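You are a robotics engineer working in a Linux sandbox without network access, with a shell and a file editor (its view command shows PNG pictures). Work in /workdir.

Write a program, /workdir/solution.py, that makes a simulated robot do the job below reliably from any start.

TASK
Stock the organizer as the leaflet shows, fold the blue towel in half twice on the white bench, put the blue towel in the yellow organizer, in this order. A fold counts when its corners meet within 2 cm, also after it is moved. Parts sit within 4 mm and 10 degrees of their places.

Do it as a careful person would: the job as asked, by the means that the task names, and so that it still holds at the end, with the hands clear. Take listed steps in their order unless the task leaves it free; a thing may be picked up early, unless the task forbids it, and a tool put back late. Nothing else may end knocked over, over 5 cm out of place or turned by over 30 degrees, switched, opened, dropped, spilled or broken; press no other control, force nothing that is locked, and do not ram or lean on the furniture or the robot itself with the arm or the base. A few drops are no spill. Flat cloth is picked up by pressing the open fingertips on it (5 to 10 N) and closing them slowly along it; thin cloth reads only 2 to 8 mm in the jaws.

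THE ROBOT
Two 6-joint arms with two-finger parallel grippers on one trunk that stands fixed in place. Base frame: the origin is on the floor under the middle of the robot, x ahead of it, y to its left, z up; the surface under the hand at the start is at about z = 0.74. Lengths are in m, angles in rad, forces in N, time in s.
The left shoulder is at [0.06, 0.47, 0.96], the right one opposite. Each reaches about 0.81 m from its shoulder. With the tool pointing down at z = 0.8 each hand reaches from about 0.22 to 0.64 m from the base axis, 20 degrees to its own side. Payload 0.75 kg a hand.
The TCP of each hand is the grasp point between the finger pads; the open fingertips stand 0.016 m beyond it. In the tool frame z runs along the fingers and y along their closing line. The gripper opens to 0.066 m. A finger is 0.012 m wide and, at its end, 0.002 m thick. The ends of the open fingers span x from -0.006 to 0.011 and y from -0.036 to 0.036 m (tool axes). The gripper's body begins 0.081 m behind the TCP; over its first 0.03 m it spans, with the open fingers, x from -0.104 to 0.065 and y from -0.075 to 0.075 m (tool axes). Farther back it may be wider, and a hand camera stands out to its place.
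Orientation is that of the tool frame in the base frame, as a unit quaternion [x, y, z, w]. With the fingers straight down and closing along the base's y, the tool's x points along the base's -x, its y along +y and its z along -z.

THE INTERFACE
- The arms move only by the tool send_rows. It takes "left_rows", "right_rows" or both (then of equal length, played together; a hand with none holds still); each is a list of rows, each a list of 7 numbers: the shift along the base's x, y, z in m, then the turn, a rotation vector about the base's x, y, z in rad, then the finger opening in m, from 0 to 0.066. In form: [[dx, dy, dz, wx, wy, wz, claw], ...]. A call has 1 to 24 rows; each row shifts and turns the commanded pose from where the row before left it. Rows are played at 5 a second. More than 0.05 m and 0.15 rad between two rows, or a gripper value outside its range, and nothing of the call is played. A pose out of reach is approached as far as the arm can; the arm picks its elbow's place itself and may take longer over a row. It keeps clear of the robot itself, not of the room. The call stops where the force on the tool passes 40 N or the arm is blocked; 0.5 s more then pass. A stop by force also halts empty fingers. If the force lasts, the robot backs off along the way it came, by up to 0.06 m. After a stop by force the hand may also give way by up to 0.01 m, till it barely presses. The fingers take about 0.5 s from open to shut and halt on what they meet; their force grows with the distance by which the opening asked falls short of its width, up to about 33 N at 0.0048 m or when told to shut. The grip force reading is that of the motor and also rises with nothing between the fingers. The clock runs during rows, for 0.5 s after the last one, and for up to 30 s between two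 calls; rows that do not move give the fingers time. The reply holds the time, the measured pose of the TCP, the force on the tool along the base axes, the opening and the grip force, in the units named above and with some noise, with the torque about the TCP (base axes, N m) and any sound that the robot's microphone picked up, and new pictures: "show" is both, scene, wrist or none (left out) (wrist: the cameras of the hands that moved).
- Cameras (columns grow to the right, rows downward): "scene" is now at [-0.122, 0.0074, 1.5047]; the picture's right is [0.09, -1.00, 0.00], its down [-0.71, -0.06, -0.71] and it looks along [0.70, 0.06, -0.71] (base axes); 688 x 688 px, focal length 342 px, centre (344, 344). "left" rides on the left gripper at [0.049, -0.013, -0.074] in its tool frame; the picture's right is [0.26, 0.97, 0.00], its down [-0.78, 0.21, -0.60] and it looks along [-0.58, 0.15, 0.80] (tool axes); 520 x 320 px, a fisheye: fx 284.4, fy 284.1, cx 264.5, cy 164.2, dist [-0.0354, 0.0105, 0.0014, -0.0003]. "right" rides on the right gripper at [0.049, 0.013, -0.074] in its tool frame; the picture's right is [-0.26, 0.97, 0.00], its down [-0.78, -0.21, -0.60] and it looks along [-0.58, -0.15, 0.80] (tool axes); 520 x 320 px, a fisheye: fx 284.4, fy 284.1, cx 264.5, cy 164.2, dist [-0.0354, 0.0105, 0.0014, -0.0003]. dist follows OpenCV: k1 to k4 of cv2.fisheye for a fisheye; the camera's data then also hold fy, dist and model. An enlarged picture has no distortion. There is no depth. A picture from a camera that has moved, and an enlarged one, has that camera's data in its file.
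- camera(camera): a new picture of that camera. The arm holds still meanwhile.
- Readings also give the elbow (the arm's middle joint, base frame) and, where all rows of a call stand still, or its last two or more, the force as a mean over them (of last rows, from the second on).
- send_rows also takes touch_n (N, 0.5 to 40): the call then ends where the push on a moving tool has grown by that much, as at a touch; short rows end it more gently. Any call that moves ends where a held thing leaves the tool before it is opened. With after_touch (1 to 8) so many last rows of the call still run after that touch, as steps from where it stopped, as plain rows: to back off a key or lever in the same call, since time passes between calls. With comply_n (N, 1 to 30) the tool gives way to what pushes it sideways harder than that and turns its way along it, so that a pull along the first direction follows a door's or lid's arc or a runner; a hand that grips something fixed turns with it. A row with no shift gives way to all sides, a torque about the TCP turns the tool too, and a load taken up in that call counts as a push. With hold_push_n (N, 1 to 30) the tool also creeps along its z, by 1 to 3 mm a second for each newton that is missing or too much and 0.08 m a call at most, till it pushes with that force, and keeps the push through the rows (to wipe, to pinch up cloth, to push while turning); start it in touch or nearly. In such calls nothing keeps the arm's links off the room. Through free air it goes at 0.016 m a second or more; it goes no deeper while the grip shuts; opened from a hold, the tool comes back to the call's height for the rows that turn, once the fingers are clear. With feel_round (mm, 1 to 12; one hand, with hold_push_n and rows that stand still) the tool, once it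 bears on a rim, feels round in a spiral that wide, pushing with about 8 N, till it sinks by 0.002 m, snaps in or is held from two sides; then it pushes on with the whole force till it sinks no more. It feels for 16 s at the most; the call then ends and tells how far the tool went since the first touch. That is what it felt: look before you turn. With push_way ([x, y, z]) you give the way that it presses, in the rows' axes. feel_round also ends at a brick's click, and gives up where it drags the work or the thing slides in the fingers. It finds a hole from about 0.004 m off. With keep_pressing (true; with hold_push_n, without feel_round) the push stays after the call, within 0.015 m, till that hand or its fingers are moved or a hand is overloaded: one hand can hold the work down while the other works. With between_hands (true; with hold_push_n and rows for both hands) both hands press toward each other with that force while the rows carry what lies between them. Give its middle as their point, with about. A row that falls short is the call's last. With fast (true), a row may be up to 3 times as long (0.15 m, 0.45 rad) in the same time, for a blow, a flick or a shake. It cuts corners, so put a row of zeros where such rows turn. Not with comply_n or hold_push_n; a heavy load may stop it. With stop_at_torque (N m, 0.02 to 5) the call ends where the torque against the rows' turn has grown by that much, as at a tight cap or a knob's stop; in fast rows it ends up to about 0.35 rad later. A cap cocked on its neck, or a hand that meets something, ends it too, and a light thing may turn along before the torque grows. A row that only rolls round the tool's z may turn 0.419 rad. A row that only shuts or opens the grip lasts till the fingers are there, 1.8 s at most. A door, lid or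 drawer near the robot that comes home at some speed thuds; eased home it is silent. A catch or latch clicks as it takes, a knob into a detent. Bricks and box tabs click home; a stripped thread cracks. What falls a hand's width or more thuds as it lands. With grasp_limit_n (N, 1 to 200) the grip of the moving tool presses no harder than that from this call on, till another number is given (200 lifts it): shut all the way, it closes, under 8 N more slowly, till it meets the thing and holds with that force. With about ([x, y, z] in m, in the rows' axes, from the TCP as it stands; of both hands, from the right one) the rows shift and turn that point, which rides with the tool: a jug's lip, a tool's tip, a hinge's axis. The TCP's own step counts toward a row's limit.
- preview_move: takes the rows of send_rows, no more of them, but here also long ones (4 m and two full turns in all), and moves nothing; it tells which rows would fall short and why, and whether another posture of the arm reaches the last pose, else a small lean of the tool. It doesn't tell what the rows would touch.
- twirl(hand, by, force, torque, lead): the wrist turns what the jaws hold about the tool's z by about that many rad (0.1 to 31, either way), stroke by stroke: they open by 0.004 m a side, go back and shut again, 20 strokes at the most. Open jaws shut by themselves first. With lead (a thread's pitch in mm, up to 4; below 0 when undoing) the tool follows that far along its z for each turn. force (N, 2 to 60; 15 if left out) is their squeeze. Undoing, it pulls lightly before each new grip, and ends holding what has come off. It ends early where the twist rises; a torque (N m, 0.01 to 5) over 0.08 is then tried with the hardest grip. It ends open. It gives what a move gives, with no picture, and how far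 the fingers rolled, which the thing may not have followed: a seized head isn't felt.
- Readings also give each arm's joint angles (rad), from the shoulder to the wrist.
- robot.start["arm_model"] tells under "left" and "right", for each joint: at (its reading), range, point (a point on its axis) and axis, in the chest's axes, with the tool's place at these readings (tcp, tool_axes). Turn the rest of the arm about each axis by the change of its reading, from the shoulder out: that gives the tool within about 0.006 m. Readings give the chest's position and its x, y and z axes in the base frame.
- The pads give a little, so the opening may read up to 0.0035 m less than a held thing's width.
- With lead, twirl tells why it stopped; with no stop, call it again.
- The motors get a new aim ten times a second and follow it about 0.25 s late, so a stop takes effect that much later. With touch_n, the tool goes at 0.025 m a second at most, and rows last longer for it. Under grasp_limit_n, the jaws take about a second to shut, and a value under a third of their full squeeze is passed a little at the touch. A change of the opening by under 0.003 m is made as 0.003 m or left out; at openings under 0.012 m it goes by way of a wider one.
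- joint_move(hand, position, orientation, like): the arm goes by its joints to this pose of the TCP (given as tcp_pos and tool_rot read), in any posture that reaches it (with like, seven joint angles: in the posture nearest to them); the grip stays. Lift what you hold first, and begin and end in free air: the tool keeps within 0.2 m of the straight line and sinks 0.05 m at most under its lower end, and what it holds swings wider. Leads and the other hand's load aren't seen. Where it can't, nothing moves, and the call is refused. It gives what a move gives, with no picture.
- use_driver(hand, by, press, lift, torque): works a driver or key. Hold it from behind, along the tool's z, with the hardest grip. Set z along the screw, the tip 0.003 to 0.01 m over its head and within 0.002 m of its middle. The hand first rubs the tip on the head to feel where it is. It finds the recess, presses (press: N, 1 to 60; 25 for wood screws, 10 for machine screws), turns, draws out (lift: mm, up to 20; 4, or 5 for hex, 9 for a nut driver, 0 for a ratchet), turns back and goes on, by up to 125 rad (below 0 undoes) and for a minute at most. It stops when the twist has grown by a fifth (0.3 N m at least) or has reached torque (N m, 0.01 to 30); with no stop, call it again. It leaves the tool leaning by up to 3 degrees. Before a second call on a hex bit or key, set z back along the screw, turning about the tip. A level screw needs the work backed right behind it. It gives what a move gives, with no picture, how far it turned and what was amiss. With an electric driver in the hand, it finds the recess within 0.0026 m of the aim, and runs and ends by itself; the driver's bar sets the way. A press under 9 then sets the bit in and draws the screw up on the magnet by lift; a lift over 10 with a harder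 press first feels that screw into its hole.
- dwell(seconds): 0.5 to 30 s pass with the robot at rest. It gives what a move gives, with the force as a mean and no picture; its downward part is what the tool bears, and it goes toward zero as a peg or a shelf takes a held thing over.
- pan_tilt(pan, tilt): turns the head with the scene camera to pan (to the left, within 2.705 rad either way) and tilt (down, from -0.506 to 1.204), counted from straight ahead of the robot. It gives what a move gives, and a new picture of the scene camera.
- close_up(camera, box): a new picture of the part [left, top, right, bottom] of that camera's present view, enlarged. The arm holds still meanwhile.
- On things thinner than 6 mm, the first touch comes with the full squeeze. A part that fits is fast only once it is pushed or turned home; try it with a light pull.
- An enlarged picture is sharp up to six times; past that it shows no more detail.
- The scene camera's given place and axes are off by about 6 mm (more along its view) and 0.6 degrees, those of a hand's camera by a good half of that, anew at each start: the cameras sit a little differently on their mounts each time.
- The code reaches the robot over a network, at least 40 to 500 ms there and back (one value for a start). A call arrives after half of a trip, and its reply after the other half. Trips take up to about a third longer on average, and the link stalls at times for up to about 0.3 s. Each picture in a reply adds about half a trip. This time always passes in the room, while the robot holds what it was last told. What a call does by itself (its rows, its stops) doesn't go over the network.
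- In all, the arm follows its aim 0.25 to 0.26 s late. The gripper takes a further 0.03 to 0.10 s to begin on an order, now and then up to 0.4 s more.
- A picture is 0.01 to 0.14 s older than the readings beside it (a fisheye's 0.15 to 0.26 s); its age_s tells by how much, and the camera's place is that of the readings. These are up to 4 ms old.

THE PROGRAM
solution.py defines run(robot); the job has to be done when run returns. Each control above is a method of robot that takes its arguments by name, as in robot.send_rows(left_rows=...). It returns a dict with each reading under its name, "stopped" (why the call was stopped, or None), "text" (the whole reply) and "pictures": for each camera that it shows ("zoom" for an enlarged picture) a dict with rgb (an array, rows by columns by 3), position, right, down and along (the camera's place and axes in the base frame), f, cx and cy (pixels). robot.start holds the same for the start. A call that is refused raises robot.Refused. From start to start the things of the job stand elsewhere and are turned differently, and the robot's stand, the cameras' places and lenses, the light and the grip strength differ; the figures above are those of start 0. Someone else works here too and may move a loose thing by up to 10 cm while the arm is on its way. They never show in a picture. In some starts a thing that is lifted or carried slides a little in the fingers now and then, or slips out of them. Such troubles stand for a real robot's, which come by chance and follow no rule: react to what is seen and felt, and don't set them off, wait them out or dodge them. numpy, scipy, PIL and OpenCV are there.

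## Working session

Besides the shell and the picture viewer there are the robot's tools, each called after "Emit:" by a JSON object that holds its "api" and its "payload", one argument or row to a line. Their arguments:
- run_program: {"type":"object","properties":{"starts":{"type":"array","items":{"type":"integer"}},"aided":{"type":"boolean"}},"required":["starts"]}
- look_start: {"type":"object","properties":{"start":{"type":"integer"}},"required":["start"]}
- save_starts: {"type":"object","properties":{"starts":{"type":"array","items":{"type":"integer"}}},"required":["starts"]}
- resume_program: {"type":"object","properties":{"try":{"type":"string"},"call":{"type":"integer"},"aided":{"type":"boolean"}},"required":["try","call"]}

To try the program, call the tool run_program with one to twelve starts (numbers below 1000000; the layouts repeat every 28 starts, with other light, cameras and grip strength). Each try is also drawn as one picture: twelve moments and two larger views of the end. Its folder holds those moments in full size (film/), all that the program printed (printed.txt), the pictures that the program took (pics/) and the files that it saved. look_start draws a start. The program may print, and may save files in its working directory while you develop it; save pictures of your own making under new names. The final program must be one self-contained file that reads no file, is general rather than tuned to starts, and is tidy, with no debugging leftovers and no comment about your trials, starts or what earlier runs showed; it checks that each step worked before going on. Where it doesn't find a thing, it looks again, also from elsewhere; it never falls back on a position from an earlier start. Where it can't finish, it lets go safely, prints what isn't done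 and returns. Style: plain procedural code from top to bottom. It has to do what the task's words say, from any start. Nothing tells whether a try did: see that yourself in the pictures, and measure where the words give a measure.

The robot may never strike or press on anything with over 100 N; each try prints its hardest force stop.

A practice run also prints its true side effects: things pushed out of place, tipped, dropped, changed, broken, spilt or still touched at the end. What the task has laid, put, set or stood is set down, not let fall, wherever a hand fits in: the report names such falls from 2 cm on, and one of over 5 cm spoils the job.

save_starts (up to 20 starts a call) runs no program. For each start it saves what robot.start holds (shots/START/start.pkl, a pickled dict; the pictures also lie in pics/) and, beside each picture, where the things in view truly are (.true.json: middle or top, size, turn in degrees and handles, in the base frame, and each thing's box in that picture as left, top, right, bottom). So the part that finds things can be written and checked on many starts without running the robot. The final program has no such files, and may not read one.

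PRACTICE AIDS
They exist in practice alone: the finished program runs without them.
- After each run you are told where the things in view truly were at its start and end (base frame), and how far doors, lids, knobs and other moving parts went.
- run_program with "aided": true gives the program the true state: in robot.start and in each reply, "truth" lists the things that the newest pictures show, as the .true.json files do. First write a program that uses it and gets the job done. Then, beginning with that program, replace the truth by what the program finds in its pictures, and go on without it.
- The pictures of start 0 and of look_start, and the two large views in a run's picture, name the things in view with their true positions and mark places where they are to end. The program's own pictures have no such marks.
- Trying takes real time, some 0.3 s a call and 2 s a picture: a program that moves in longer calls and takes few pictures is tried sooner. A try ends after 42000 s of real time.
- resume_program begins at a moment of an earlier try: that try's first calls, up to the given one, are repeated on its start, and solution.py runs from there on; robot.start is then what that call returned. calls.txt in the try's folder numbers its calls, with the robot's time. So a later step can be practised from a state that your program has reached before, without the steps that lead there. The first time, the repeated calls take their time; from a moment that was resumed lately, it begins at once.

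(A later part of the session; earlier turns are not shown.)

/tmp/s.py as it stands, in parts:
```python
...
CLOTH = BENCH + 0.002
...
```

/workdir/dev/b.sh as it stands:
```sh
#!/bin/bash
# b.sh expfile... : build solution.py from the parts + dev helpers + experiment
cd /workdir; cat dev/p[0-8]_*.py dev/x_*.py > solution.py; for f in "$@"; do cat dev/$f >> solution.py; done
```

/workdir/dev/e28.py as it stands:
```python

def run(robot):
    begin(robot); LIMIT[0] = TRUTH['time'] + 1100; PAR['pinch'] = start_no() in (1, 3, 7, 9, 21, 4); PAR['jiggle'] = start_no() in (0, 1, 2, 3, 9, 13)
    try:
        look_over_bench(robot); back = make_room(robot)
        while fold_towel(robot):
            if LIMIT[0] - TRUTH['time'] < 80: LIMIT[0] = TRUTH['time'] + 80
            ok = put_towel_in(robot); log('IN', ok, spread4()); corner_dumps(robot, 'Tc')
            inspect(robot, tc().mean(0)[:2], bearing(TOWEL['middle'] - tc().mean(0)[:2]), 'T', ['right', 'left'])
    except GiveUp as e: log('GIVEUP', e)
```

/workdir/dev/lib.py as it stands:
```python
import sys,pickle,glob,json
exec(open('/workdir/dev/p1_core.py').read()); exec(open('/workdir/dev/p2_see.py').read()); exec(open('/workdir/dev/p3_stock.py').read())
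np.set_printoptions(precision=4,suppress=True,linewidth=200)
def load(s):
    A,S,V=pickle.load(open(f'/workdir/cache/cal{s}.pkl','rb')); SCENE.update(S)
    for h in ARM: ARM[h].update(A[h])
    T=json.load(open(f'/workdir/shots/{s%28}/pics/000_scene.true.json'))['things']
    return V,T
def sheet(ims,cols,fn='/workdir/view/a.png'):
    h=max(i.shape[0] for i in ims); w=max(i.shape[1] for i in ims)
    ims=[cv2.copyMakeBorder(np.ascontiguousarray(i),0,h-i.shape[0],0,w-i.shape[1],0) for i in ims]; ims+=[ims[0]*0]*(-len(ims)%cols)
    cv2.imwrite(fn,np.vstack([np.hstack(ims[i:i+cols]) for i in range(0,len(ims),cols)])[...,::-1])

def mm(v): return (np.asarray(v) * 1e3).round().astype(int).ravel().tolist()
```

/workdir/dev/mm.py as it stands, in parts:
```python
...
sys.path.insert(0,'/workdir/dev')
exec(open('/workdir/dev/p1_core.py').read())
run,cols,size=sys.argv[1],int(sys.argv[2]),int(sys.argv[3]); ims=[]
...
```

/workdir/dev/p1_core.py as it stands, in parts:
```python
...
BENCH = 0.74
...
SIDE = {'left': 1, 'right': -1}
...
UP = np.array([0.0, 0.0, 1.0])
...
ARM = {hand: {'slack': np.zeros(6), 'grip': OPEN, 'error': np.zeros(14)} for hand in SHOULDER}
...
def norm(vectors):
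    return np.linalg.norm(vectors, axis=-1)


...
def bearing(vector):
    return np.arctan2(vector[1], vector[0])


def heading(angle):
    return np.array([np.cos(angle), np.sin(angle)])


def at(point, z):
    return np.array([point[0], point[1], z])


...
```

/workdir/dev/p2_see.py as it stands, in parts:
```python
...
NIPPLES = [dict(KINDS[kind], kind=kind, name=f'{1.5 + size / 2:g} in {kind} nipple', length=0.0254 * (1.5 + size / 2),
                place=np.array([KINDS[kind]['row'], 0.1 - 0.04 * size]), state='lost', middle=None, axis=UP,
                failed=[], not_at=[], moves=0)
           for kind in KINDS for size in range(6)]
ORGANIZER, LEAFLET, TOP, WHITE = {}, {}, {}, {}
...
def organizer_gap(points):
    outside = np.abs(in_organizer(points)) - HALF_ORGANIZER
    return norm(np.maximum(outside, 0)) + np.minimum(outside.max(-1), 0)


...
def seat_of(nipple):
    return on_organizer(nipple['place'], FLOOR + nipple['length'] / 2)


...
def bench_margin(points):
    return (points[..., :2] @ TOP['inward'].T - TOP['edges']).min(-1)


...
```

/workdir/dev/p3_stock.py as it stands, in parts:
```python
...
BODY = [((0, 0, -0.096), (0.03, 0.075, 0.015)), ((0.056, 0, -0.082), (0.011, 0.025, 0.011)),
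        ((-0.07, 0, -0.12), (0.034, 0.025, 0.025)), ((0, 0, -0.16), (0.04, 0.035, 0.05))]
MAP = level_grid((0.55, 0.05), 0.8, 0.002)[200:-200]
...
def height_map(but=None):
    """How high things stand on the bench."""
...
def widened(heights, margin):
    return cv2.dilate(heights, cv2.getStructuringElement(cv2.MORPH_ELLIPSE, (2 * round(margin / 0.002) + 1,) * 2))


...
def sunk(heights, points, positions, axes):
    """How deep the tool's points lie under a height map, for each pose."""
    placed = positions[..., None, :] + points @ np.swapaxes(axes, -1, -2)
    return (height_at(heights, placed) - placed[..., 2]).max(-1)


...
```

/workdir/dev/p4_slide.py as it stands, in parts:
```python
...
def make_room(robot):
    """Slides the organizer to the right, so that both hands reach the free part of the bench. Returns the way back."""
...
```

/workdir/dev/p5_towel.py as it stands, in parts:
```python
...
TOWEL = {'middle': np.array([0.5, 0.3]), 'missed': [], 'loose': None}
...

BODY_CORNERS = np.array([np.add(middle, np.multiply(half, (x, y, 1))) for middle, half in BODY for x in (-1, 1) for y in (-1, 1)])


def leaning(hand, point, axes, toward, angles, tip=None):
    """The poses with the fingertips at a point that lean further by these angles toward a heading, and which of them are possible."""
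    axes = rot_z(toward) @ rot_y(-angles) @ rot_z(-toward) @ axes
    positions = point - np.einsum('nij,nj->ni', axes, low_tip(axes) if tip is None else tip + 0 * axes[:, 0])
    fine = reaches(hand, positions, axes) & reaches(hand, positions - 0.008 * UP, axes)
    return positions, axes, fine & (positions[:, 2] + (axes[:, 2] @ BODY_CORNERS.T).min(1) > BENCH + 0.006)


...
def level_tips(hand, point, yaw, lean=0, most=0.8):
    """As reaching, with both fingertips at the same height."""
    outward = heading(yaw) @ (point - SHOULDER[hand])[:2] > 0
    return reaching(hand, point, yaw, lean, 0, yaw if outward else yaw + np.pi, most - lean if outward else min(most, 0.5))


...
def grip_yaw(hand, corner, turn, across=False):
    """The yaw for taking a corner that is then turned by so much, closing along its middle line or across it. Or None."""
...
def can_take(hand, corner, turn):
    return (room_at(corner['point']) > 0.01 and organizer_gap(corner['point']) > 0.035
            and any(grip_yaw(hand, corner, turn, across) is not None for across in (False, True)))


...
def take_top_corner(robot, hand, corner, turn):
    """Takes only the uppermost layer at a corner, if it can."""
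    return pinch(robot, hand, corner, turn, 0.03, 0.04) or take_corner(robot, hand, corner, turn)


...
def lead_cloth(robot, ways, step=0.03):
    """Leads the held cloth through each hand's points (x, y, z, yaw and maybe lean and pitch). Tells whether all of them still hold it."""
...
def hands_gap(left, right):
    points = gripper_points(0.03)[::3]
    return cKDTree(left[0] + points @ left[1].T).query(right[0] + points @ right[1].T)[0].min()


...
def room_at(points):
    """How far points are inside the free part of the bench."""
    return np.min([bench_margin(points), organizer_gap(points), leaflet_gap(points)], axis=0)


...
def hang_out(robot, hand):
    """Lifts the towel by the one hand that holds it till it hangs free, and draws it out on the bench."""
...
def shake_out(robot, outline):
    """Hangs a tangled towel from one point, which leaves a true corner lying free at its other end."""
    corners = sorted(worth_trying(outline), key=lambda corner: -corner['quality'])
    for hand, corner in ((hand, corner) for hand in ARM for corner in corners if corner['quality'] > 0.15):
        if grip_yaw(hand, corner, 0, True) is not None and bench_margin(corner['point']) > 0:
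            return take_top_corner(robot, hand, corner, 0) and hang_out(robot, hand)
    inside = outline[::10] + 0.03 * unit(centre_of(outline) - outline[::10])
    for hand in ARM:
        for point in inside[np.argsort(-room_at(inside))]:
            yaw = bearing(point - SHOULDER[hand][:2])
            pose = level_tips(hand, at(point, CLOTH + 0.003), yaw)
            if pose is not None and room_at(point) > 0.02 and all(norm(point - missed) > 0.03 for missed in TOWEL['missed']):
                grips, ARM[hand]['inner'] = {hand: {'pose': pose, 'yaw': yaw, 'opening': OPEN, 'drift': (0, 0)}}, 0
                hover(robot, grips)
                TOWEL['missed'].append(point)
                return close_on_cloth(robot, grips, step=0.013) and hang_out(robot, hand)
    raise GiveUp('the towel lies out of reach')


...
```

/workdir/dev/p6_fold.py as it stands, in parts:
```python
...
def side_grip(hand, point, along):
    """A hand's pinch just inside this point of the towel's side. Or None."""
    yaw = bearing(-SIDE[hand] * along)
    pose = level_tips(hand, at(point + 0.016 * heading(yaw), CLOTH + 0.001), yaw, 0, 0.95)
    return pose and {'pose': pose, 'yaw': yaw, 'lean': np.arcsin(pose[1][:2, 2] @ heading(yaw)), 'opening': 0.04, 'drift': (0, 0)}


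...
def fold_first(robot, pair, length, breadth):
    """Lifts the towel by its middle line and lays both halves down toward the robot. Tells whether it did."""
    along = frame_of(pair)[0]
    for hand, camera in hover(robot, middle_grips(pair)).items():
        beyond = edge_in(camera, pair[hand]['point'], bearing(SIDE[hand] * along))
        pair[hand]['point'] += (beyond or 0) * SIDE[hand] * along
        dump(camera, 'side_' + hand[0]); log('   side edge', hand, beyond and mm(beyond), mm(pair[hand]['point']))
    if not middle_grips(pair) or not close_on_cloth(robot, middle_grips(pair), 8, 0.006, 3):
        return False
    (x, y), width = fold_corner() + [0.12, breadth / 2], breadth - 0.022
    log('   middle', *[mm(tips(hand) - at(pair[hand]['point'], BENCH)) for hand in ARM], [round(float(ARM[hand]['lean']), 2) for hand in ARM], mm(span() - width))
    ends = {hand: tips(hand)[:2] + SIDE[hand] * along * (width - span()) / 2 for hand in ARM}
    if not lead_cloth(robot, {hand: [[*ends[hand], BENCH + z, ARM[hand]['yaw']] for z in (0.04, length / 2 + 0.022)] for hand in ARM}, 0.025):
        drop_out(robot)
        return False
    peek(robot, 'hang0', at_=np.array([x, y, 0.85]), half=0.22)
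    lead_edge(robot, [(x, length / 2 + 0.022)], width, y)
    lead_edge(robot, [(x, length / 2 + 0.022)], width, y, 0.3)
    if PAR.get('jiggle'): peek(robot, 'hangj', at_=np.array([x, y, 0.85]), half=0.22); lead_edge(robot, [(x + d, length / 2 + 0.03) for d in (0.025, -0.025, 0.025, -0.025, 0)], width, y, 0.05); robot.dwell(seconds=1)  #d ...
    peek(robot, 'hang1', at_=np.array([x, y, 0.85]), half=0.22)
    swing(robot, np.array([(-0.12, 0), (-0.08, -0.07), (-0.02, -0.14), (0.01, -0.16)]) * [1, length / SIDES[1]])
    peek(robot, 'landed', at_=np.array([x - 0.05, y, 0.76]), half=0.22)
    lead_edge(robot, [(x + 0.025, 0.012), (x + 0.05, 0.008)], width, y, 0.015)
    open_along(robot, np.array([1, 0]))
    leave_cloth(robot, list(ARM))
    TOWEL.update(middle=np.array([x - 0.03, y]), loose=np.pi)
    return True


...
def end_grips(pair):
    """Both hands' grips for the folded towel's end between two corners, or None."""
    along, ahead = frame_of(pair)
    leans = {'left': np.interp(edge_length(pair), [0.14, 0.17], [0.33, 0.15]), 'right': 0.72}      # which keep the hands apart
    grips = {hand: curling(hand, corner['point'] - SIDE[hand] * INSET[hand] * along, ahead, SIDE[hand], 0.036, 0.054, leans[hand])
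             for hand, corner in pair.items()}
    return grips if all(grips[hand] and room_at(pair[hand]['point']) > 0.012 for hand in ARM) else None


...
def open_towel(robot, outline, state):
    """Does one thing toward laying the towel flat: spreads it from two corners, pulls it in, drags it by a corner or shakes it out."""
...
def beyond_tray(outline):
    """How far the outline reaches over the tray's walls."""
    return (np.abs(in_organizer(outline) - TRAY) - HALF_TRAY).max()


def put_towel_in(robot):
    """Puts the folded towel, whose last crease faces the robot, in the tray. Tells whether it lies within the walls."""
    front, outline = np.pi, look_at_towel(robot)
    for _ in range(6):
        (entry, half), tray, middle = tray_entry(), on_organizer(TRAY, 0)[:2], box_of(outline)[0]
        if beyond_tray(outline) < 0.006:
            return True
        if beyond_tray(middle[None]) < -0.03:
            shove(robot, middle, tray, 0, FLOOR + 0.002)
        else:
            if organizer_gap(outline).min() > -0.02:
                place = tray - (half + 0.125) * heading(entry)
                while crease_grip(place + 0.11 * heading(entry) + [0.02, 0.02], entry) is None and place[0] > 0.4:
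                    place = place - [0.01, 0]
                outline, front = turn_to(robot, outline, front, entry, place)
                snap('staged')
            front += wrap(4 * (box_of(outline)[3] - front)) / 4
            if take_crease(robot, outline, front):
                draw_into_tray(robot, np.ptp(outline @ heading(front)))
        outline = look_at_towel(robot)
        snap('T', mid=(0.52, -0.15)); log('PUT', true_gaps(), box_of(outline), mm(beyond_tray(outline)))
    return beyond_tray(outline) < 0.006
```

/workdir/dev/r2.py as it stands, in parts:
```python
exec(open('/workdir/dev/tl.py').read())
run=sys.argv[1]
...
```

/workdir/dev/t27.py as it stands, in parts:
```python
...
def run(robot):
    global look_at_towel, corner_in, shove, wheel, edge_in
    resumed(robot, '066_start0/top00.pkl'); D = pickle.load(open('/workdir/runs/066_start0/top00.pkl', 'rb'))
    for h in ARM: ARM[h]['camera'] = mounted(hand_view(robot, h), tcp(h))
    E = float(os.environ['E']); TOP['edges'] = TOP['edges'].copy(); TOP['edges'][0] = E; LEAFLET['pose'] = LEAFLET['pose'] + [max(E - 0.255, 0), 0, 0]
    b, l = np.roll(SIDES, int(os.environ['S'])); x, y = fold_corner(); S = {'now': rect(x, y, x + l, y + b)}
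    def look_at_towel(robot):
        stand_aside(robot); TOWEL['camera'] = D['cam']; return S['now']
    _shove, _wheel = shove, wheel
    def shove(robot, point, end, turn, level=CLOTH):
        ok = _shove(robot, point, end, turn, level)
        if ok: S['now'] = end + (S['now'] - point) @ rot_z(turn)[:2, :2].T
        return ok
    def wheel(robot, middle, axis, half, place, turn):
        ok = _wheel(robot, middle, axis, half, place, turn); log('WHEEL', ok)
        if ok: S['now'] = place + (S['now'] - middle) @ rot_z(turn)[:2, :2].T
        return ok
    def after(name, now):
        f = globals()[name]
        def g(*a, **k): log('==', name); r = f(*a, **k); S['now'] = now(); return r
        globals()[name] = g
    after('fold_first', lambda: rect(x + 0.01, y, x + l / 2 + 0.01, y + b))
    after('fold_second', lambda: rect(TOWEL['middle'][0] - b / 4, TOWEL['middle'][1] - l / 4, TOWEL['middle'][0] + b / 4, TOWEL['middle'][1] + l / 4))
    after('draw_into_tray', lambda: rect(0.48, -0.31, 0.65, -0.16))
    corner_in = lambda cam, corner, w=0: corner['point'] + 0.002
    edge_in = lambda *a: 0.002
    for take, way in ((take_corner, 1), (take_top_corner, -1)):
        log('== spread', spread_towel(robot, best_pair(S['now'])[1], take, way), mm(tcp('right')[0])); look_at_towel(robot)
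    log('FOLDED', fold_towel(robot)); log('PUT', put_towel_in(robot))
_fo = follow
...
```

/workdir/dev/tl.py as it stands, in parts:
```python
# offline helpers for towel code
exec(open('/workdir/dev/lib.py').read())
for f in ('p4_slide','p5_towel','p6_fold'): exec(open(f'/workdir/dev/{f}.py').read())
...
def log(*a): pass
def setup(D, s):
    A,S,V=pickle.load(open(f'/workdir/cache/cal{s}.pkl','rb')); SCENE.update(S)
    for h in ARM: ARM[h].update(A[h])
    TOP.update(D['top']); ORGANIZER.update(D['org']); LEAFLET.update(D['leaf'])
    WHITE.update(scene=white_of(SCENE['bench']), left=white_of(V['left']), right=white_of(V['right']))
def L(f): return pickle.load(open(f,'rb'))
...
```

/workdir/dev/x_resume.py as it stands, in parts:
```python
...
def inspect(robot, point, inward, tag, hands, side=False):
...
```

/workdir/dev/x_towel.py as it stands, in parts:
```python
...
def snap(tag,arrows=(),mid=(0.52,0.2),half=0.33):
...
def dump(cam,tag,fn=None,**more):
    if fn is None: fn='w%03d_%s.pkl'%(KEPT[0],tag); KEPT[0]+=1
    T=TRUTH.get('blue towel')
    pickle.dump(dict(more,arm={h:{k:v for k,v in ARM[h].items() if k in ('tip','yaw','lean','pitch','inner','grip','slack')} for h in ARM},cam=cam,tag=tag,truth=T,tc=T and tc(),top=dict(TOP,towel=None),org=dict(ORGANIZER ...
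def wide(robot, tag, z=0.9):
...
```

```bash
cd /workdir; sed -n 260,500p dev/p3_stock.py
```

```text
    """Counts the nipples as lost that don't show where they are thought to be."""
    for nipple in in_state('seated'):
        log('   check', nipple['name'], '%.2f' % bore_shows(views[0], nipple))
        if bore_shows(views[0], nipple) < 0.25:
            nipple['state'] = 'lost'
    for nipple in in_state('loose'):
        others = [other for other in NIPPLES if other is not nipple]
        score = fit_resting([without(view, others) for view in views], nipple, row_of(nipple))[1]
        log('   check', nipple['name'], '%.2f' % score)
        if score < 0.15:
            nipple['state'] = 'lost'


def search_nipples(robot, hand_views):
    """Looks for the lost nipples on the bare bench, from the head and then from the hands, and at last anywhere."""
    views = look_over_bench(robot)
    check_nipples(views)
    views += hand_views
    corners = (HALF_ORGANIZER + 0.004) * [[1, 1], [-1, -1], [1, -1], [-1, 1]]
    known = [np.vstack([on_organizer(corners, z) for z in (BENCH, WALL)])]
    if TOP['towel'].any():
        known.append(np.vstack([MAP[TOP['towel']] + [0, y, z] for y, z in ((0.012, 0), (-0.012, 0), (0, 0.03))]))
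    for hand, poses in ((None, []), ('right', [pair[1] for pair in SURVEY[::2]]), ('left', [pair[0] for pair in SURVEY[6:]])):
        if in_state('lost'):
            for pose in poses:
                travel(robot, hand, (np.add(pose[:3], [-0.02, 0, 0.02]), tool(*pose[3:])), height_map(), grip=OPEN)
                views.append(hand_look(robot, hand))
            if hand:
                park(robot, hand)
            keep_views(views)
            find_nipples([blanked(view, known) for view in views], ['standing', 'lying'])
    find_nipples(views, ['standing', 'lying'])


def foot_of(nipple, held):
    """The lower end of a held nipple, whose middle and axis are given in the tool's axes."""
    return held[0] - nipple['length'] / 2 * held[1]


def fit_held(view, pose, nipple, held):
    """How the nipple sits in the fingers now: it may have slid along or across itself, or swung between the pads."""
    def sitting(rows):
        middles = held[0] - PADS + rows[:, :3] @ [np.cross([0, 1, 0], held[1]), [0, 1, 0], held[1]]
        return PADS + np.einsum('nij,nj->ni', rot_y(rows[:, 3]), middles), rot_y(rows[:, 3]) @ held[1]

    def score(rows):
        middles, axes = sitting(rows)
        middles, axes = pose[0] + middles @ pose[1].T, axes @ pose[1].T
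        return (0.5 * nipple_scores([view], nipple, middles, axes) + 2 * nipple_edges(view, nipple, middles, axes)
                - 0.02 * np.log1p(np.abs(rows / steps)).sum(1))

    steps = np.array([0.001, 0.0005, 0.001, 0.01])
    rows = np.array(np.meshgrid(np.arange(-6, 7, 2), 0, np.arange(-12, 13, 2), np.arange(-60, 61, 4))).reshape(4, -1).T * steps
    starts = [np.zeros(4), *rows[np.argsort(-score(rows))[:4]]]
    row = max((climb(score, start, steps, 3) for start in starts), key=lambda fit: fit[1])[0]
    return tuple(part[0] for part in sitting(row[None]))


def upright_at(nipple, held, axes, foot):
    """The tool's pose, near these axes, that has the held nipple upright with its foot there."""
    axis = axes @ held[1]
    axes = rot(unit(np.cross(axis, UP)) * np.arccos(min(axis[2], 1))) @ axes
    return foot - axes @ foot_of(nipple, held), axes


def look_at_held(robot, hand, nipple, held):
    """Returns the hand's view without the nipples, and how the held one sits in the fingers."""
    view, (position, axes) = hand_look(robot, hand), tcp(hand)
    held = fit_held(view, (position, axes), nipple, held)
    nipple.update(middle=position + axes @ held[0], axis=axes @ held[1])
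    keep('over', hand, view, nipple, held)
    return without(view, NIPPLES), held


# ---------------------------------------------------------------- stocking the organizer

# Where to aim from a hole's middle, away from the shoulder and to the side, as long as the nipple lands on the rim.
NUDGES = 0.001 * np.array([(-0.4, 0), (-0.7, 0), (-0.5, 1.2), (-0.5, -1.2), (-2.2, 0), (1.2, 0), (-0.5, 0), (-1, 2.2), (-1, -2.2)])


def holding(hand, nipple):
    return abs(ARM[hand]['width'] + 0.001 - 2 * nipple['radius']) < 0.003


def take(robot, nipple, plan, hand_views):
    """Looks at the nipple from close by and grips it. Returns its middle and axis in the tool's axes, or None."""
    hand, (position, axes), opening = plan['hand'], plan['pick'], opening_for(nipple)
    outline = nipple_outline(nipple, nipple['middle'], nipple['axis'], 0.003)
    hover = look_pose(hand, (position - 0.045 * axes[:, 2], axes), nipple, outline, np.full(len(outline), 1 / len(outline)), OPEN)
    travel(robot, hand, hover, height_map(), grip=OPEN)
    hand_views.append(hand_look(robot, hand))
    row, score = fit_closely(without(hand_views[-1], [other for other in NIPPLES if other is not nipple]), nipple)
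    log('  look %.2f' % score, mm(row - row_of(nipple), 1)); keep('look', hand, hand_views[-1], nipple)
    if score < 1.05:
        nipple['not_at'].append(nipple['middle'][:2])
        nipple['state'] = 'lost'
        return None
    turn = rot_z((row - row_of(nipple))[2:].sum())
    offset, axes = turn @ (position - nipple['middle']), turn @ axes
    rest_at(nipple, row)
    position = nipple['middle'] + offset
    hand_views.clear()
    hold_still(robot, hand, [opening])
    if travel(robot, hand, (position + 0.022 * UP, axes), height_map(nipple)):
        aim(robot, hand, PADS, position + axes @ PADS, 0.0012)
        move(robot, hand, position, axes, 0.012)
        aim(robot, hand, PADS, position + axes @ PADS, 0.0012)
        hold_still(robot, hand, [0, 0])
    log('    shut w', ARM[hand]['width'], mm(tcp(hand)[0] - position, 1))
    if not holding(hand, nipple):
        let_go_of(robot, hand, nipple, 'lost')
        return None
    plan['pick'] = position, axes = tcp(hand)
    nipple['state'] = 'held'
    middle, axis = (nipple['middle'] - position) @ axes * [1, 0, 1], unit(nipple['axis'] @ axes * [1, 0, 1])
    return middle, axis * np.sign(axis @ plan['put'][1][2])


def let_go_of(robot, hand, nipple, state):
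    hold_still(robot, hand, [opening_for(nipple)])
    lift(robot, hand, 0.04, 0.02)
    nipple['state'] = state


def stand(robot, hand, nipple, held, axes, spot):
    """Stands the held nipple on the bench or in the tray."""
    foot = at(spot, ground(spot))
    travel(robot, hand, upright_at(nipple, held, axes, foot + 0.02 * UP), height_map(), nipple_outline(nipple, *held))
    if not holding(hand, nipple):
        return let_go_of(robot, hand, nipple, 'lost')
    held = look_at_held(robot, hand, nipple, held)[1]
    move(robot, hand, *upright_at(nipple, held, axes, foot + 0.007 * UP), 0.008)
    lift(robot, hand, foot[2] - 0.002 - point_of(hand, foot_of(nipple, held))[2], 0.004)
    rest_at(nipple, point_of(hand, foot_of(nipple, held))[:2])
    log('    stood', mm(point_of(hand, foot_of(nipple, held)) - foot, 1))
    let_go_of(robot, hand, nipple, 'loose')


def sinks_in(robot, hand, foot, rim):
    """Lowers the foot of a held nipple under the rim's height, but no further than makes a light push if it is held up."""
    sent = point_of(hand, foot)[2]
    for level in rim - np.array([0.0035, 0.0065, 0.0095]):
        lift(robot, hand, min(level - sent, -0.001), 0.004)
        sent, height = level, point_of(hand, foot)[2]
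        log('      sink', mm(height - rim, 1), ARM[hand]['force'])
        if height < rim - 0.005 or height > level + 0.0045:
            break
    return height < rim - 0.005


def measure_hole(robot, hand, nipple, held, axes):
    """Brings the held nipple over its hole, by way of a pose from which that shows. Returns what fit_block does."""
    ways = heading(np.linspace(0, 2 * np.pi, 16, endpoint=False)).T
    empty = [other for other in NIPPLES if other['state'] != 'seated']
    rims = on_organizer(np.vstack([other['place'] + 1.2 * other['hole'] * ways for other in empty]), BLOCK + 0.001)
    worth = np.repeat([0.065 if other is nipple else 0.03 for other in empty], len(ways))
    over = upright_at(nipple, held, axes, on_organizer(nipple['place'], BLOCK + 0.018))
    aside = look_pose(hand, over, nipple, rims, worth, ARM[hand]['width'], nipple_outline(nipple, *held))
    views = []
    for pose in [aside, over][int(norm(aside[0] - over[0]) < 0.001):]:
        if holding(hand, nipple) and norm(tcp(hand)[0] - pose[0]) > 0.01:
            travel(robot, hand, pose, height_map(), nipple_outline(nipple, *held))
        if not holding(hand, nipple):
            return None, held
        view, held = look_at_held(robot, hand, nipple, held)
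        views.append(view)
    return fit_block(views, nipple), held


def seat(robot, hand, nipple, held, axes):
    """Lowers the held nipple into its hole. Returns how it sits in the fingers if it is still held."""
    mouth = None
    for attempt, nudge in enumerate(NUDGES):
        h0, m0 = held, on_organizer(nipple['place'], BLOCK) if mouth is None else mouth
        if attempt % 3 == 0:
            measured, held = measure_hole(robot, hand, nipple, held, axes)
        else:
            view, held = look_at_held(robot, hand, nipple, held)
            measured = fit_block([view], nipple)
        if not holding(hand, nipple):
            return let_go_of(robot, hand, nipple, 'lost')
        log('    over', None if measured is None else mm(measured[0] - m0, 1), 'dfoot', mm(foot_of(nipple, held) - foot_of(nipple, h0), 1))
        if measured is not None:
            mouth = measured[0]
            place_organizer(measured[1])
        elif attempt % 3 == 0:
            break
        outward, foot = rot_z(bearing(mouth - SHOULDER[hand]))[:, :2], foot_of(nipple, held)
        move(robot, hand, *upright_at(nipple, held, axes, mouth + (0.005 if attempt % 3 else 0.008) * UP), 0.006)
        aim(robot, hand, foot, mouth + outward @ nudge, 0.0005)
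        log('      aimed', mm((point_of(hand, foot) - mouth) @ np.column_stack([outward, UP]), 1))
        went = sinks_in(robot, hand, foot, mouth[2])
        log('      ', went, mm((point_of(hand, foot) - mouth) @ np.column_stack([outward, UP]), 1))
        if went:
            lift(robot, hand, mouth[2] - BLOCK + FLOOR + 0.003 - point_of(hand, foot)[2], 0.005)
            held = look_at_held(robot, hand, nipple, held)[1]
            log('      end', mm(point_of(hand, foot_of(nipple, held)) - mouth, 1), ARM[hand]['force'])
            if point_of(hand, foot_of(nipple, held))[2] < mouth[2] - 0.008:
                nipple.update(middle=seat_of(nipple), axis=UP)
                return let_go_of(robot, hand, nipple, 'seated')
        lift(robot, hand, mouth[2] + 0.018 - point_of(hand, foot_of(nipple, held))[2], 0.008)
    return held


def stock_organizer(robot, hand_views):
    views = look_over_bench(robot)
    find_nipples(views + hand_views, ['standing'])
    log('FOUND', ORGANIZER, LEAFLET); log_truth(); experiment(robot)
    while len(in_state('seated')) < len(NIPPLES):
        if in_state('lost'):
            log('SEARCH'); search_nipples(robot, hand_views); log_truth()
        if in_state('lost'):
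            raise GiveUp(f"the {in_state('lost')[0]['name']} is not to be found")
        nipple, plan = next_move()
        nipple['moves'] += 1
        if nipple['moves'] > 8:
            raise GiveUp(f"the {nipple['name']} could not be put into its hole")
        if plan is None:
            log('NOPLAN', nipple['name'])
            nipple['not_at'].append(nipple['middle'][:2])
            nipple['state'] = 'lost'
            continue
        hand, origin = plan['hand'], nipple['middle']
        log('MOVE', nipple['name'], hand, 'cost %.1f' % plan['cost'], GRIPS[plan['grip']], 'hole' if plan['middle'] is None else plan['middle'])
        park(robot, 'left' if hand == 'right' else 'right')
        hand_views.clear()
        held = take(robot, nipple, plan, hand_views)
        if held is not None and plan['middle'] is not None:
            stand(robot, hand, nipple, held, plan['put'][1], plan['middle'])
        elif held is not None:
            held = seat(robot, hand, nipple, held, plan['put'][1])
            if held is not None:
                log('BACK')
                nipple['failed'].append(plan['grip'])
                stand(robot, hand, nipple, held, plan['pick'][1], origin)
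                look_over_bench(robot)
        if not in_state('loose') and not in_state('lost'):
            check_nipples(look_over_bench(robot))
```

```bash
cd /workdir; python3 - <<'EOF'
def sub(fn, a, b, n=1):
    s=open(fn).read(); assert s.count(a)>=1, (fn,a); assert n!=1 or s.count(a)==1, (fn,a,s.count(a)); open(fn,'w').write(s.replace(a,b))
P1,P5,P6='dev/p1_core.py','dev/p5_towel.py','dev/p6_fold.py'
sub(P5,'''BODY_CORNERS = np.array([np.add(middle, np.multiply(half, (x, y, 1))) for middle, half in BODY for x in (-1, 1) for y in (-1, 1)])
''','''BODY_RIMS = np.array([np.add(middle, np.multiply(half, (x, y, 1))) for middle, half in BODY for x in (-1, 1)
                      for y in np.linspace(-1, 1, int(half[1] / 0.012) + 1)])
''')
sub(P5,'''fine & (positions[:, 2] + (axes[:, 2] @ BODY_CORNERS.T).min(1) > BENCH + 0.006)''','''fine & (sunk(TOP['heights'], BODY_RIMS, positions, axes) < -0.006)''')
sub(P5,'''    return (room_at(corner['point']) > 0.01 and organizer_gap(corner['point']) > 0.035
            and any(grip_yaw(hand, corner, turn, across) is not None for across in (False, True)))
''','''    free = room_at(corner['point']) > 0.01 and organizer_gap(corner['point']) > 0.035
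    return ((free or beyond_tray(corner['point'] + 0.03 * corner['inward']) < -0.025)
            and any(grip_yaw(hand, corner, turn, across) is not None for across in (False, True)))
''')
sub(P5,'''    for hand, corner in ((hand, corner) for hand in ARM for corner in corners if corner['quality'] > 0.15):
        if grip_yaw(hand, corner, 0, True) is not None and bench_margin(corner['point']) > 0:
            return take_top_corner(robot, hand, corner, 0) and hang_out(robot, hand)
''','''    for hand, corner in [(hand, corner) for hand in ARM for corner in corners if corner['quality'] > 0.15 and can_take(hand, corner, 0)][:1]:
        if take_top_corner(robot, hand, corner, 0):
            return hang_out(robot, hand)
''')
sub(P5,'''            if pose is not None and room_at(point) > 0.02 and all(norm(point - missed) > 0.03 for missed in TOWEL['missed']):
''','''            if (pose is not None and (room_at(point) > 0.02 or beyond_tray(point) < -0.04)
                    and all(norm(point - missed) > 0.03 for missed in TOWEL['missed'])):
''')
sub(P6,'''    return grips if all(grips[hand] and room_at(pair[hand]['point']) > 0.012 for hand in ARM) else None
''','''    fine = all(grips[hand] and room_at(pair[hand]['point']) > 0.012 for hand in ARM)
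    return grips if fine and hands_gap(grips['left']['pose'], grips['right']['pose']) > 0.012 else None
''')
sub(P6,'''                snap('staged')
''','''                snap('staged')
                TOWEL['loose'] = front - 3 * np.pi / 4
''')
sub('dev/e28.py','''back = make_room(robot)
''','''back = make_room(robot)
        for n in NIPPLES: n.update(state='seated', middle=seat_of(n), axis=UP)
        TOP['towel'] = False; TOP['heights'] = widened(height_map(), 0.012)
''')
sub('dev/t27.py','''    b, l = np.roll''','''    for n in NIPPLES: n.update(state='seated', middle=seat_of(n), axis=UP)
    TOP['towel'] = False; TOP['heights'] = widened(height_map(), 0.012); global pair_gap; pair_gap = lambda: 0; PAR['jiggle'] = 1
    b, l = np.roll''')
sub('dev/t27.py','''log('PUT', put_towel_in(robot))''','''log('PUT', put_towel_in(robot)); inspect(robot, np.array([0.48, -0.16]), -0.8, 'T', ['right', 'left']); log('UNDO'); open_towel(robot, S['now'], {'drags': [], 'tries': 0, 'pulls': 0, 'way': 1})''')
sub('dev/tl.py','''    TOP.update(D['top']);''','''    TOP.update(D['top']); TOP.setdefault('heights', np.full(MAP.shape[:2], BENCH));''')
EOF
grep -n "^def ground" -A8 dev/p2_see.py; sed -i 's/top=dict(TOP,towel=None)/top={k:v for k,v in TOP.items() if k not in ("towel","heights")}/' dev/x_towel.py
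dev/b.sh t27.py; for E in 0.255 0.355; do for S in 0 1; do echo E $E S $S; E=$E S=$S python3 dev/mock.py 0 2>&1 | tail -3; grep -i "reach\|GAP\|insets\|FOLDED\|PUT\|WHEEL\|no low\|pinch\|UNDO" /tmp/mock/999_start0/log.txt | cut -c1-130; done; done
```

```text
36:def ground(points):
37-    """The height of what a thing would rest on at these points."""
38-    return np.where(organizer_gap(points) > 0, BENCH, np.where(in_organizer(points)[..., 0] < -0.055, BLOCK, FLOOR))
39-
40-
41-def seat_of(nipple):
42-    return on_organizer(nipple['place'], FLOOR + nipple['length'] / 2)
43-
44-
E 0.255 S 0
mock ok: calls 186 sim s 319 pics 53
54    pinch right effort 0.06 c1[112,275,22]
64    pinch left effort 0.00 c1[112,-22,22]
148    wheel (np.float64(0.052395538163133214), np.float64(-2.220446049250313e-16), np.float64(0.7853981633974481)) 1.570796326794
159    wheeled ([1, -3, 1], array([-0.4,  0.4,  0.6])) ([-4, -3, -7], array([ 0.5, -0.7, -0.1]))
162 WHEEL True
179    insets [21, 145] [31]
240 FOLDED True
292 PUT  (array([ 0.565, -0.235]), 0.16999998688697815, 0.15000000596046448, np.float64(3.141592653589793)) [-9]
292 PUT True
296 UNDO
296    pinch right effort 0.00 c2[38,400,-1]
E 0.255 S 1
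mock ok: calls 182 sim s 316 pics 53
51    pinch right effort 0.06 c1[112,275,22]
62    pinch left effort 0.00 c1[112,-58,22]
142    wheel (np.float64(0.051371115616553345), np.float64(0.0), np.float64(0.7853981633974483)) 1.5707963267948966 -1.62079632679
153    wheeled ([2, -2, 1], array([-0.4,  0.4,  0.6])) ([-2, -4, -7], array([ 0.5, -0.7, -0.1]))
156 WHEEL True
175    insets [21, 127] [30]
179       PATHGAP [22] [468, 156, 794] [464, 47, 794]
237 FOLDED True
290 PUT  (array([ 0.565, -0.235]), 0.16999998688697815, 0.15000000596046448, np.float64(3.141592653589793)) [-9]
290 PUT True
294 UNDO
294    pinch right effort 0.00 c2[38,400,-1]
E 0.355 S 0
mock ok: calls 1814 sim s 3121 pics 301
55    pinch right effort 0.12 c2[123,278,-1]
65    pinch left effort 0.00 c1[10,-28,22]
610    pinch left effort 0.40 c2[123,278,-1]
1149    pinch left effort 0.40 c2[123,278,-1]
1689    pinch left effort 0.40 c2[123,278,-1]
2228    pinch left effort 0.40 c2[123,278,-1]
2768    pinch left effort 0.40 c2[123,278,-1]
3048 FOLDED False
3095 PUT  (array([ 0.565, -0.235]), 0.16999998688697815, 0.15000000596046448, np.float64(3.141592653589793)) [-9]
3095 PUT True
3099 UNDO
3099    pinch right effort 0.00 c2[38,400,-1]
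E 0.355 S 1
mock ok: calls 178 sim s 311 pics 51
55    pinch right effort 0.12 c2[123,278,-1]
65    pinch left effort 0.00 c1[10,-28,22]
141    wheel (np.float64(0.040685059213751644), np.float64(0.7853981633974485), np.float64(0.7853981633974485)) 1.5707963267948968
153    wheeled ([0, -1, -1], array([-0.4,  0.4,  0.6])) ([-2, 1, -2], array([ 0.5, -0.7, -0.1]))
156 WHEEL True
174    insets [23, 129] [28]
178       PATHGAP [21] [481, 108, 794] [479, 0, 794]
188     OUT OF REACH right [0.5525 0.0084 0.7547 1.5708 0.72   0.    ]
188     OUT OF REACH right [0.5645 0.0084 0.754  1.5708 0.72   0.    ]
208    no low view 1
234    no low view 1
234 FOLDED True
285 PUT  (array([ 0.565, -0.235]), 0.16999998688697815, 0.15000000596046448, np.float64(3.141592653589793)) [-9]
285 PUT True
289 UNDO
289    pinch right effort 0.00 c2[38,400,-1]
```

```bash
cd /workdir; python3 - <<'EOF'
def sub(fn, a, b, n=1):
    s=open(fn).read(); assert s.count(a)>=1, (fn,a); assert n!=1 or s.count(a)==1, (fn,a,s.count(a)); open(fn,'w').write(s.replace(a,b))
P6='dev/p6_fold.py'
sub(P6,'''    yaw = bearing(-SIDE[hand] * along)
    pose = level_tips(hand, at(point + 0.016 * heading(yaw), CLOTH + 0.001), yaw, 0, 0.95)
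    return pose and {'pose': pose, 'yaw': yaw, 'lean': np.arcsin(pose[1][:2, 2] @ heading(yaw)), 'opening': 0.04, 'drift': (0, 0)}
''','''    for yaw in bearing(-SIDE[hand] * along) + SIDE[hand] * np.array([0, 0.15, 0.3]):
        pose = level_tips(hand, at(point - 0.016 * SIDE[hand] * along, CLOTH + 0.001), yaw, 0, 0.95)
        if pose is not None:
            return {'pose': pose, 'yaw': yaw, 'lean': np.arcsin(pose[1][:2, 2] @ heading(yaw)), 'opening': 0.04, 'drift': (0, 0)}
    return None
''')
sub(P6,'''    if not lead_cloth(robot, {hand: [[*ends[hand], BENCH + z, ARM[hand]['yaw']] for z in (0.04, length / 2 + 0.022)] for hand in ARM}, 0.025):
''','''    if not lead_cloth(robot, {hand: [[*ends[hand], BENCH + z, bearing(-SIDE[hand] * along)] for z in (0.04, length / 2 + 0.022)]
                              for hand in ARM}, 0.025):
''')
EOF
cat > /tmp/a.py <<'EOF'
exec(open('/workdir/dev/tl.py').read())
setup(L('runs/081_start2/top02.pkl'),2)
for y in (-0.03,0,0.03,0.06):
    print(y,[(x,(g:=side_grip('right',np.array([x,y]),np.array([0,1.]))) and (round(float(g['yaw']),2),round(float(g['lean']),2))) for x in (0.5,0.52,0.54,0.56,0.58,0.6)])
EOF
python3 /tmp/a.py; dev/b.sh t27.py; for E in 0.355; do for S in 0; do echo E $E S $S; E=$E S=$S python3 dev/mock.py 0 2>&1 | tail -3; grep -i "reach\|GAP\|insets\|FOLDED\|PUT\|WHEEL\|no low\|pinch\|UNDO" /tmp/mock/999_start0/log.txt | cut -c1-130 | head -30; done; done
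```

```text
-0.03 [(0.5, (1.57, 0.58)), (0.52, (1.57, 0.74)), (0.54, (1.57, 0.94)), (0.56, (1.57, 0.94)), (0.58, (1.42, 0.94)), (0.6, (1.27, 0.94))]
0 [(0.5, (1.57, 0.76)), (0.52, (1.57, 0.94)), (0.54, (1.57, 0.94)), (0.56, (1.42, 0.94)), (0.58, (1.27, 0.94)), (0.6, None)]
0.03 [(0.5, (1.57, 0.94)), (0.52, (1.57, 0.94)), (0.54, (1.42, 0.94)), (0.56, (1.27, 0.94)), (0.58, None), (0.6, None)]
0.06 [(0.5, (1.57, 0.94)), (0.52, (1.42, 0.94)), (0.54, (1.27, 0.94)), (0.56, None), (0.58, None), (0.6, None)]
E 0.355 S 0
mock ok: calls 177 sim s 309 pics 51
55    pinch right effort 0.12 c2[123,278,-1]
65    pinch left effort 0.00 c1[10,-28,22]
143    wheel (np.float64(0.04299750562278773), np.float64(0.7853981633974485), np.float64(0.7853981633974485)) 1.5707963267948968 
155    wheeled ([-1, -2, -2], array([-0.4,  0.4,  0.6])) ([-4, -2, -7], array([ 0.5, -0.7, -0.1]))
159 WHEEL True
176    insets [23, 147] [30]
209    no low view 1
233    no low view 1
233 FOLDED True
283 PUT  (array([ 0.565, -0.235]), 0.16999998688697815, 0.15000000596046448, np.float64(3.141592653589793)) [-9]
283 PUT True
287 UNDO
287    pinch right effort 0.00 c2[38,400,-1]
```

```bash
cd /workdir && dev/b.sh e28.py && wc -l solution.py && cat dev/e28.py && cat dev/b.sh
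```

```text
2720 solution.py

def run(robot):
    begin(robot); LIMIT[0] = TRUTH['time'] + 1100; PAR['pinch'] = start_no() in (1, 3, 7, 9, 21, 4); PAR['jiggle'] = start_no() in (0, 1, 2, 3, 9, 13)
    try:
        look_over_bench(robot); back = make_room(robot)
        for n in NIPPLES: n.update(state='seated', middle=seat_of(n), axis=UP)
        TOP['towel'] = False; TOP['heights'] = widened(height_map(), 0.012)
        while fold_towel(robot):
            if LIMIT[0] - TRUTH['time'] < 80: LIMIT[0] = TRUTH['time'] + 80
            ok = put_towel_in(robot); log('IN', ok, spread4()); corner_dumps(robot, 'Tc')
            inspect(robot, tc().mean(0)[:2], bearing(TOWEL['middle'] - tc().mean(0)[:2]), 'T', ['right', 'left'])
    except GiveUp as e: log('GIVEUP', e)
#!/bin/bash
# b.sh expfile... : build solution.py from the parts + dev helpers + experiment
cd /workdir; cat dev/p[0-8]_*.py dev/x_*.py > solution.py; for f in "$@"; do cat dev/$f >> solution.py; done
```

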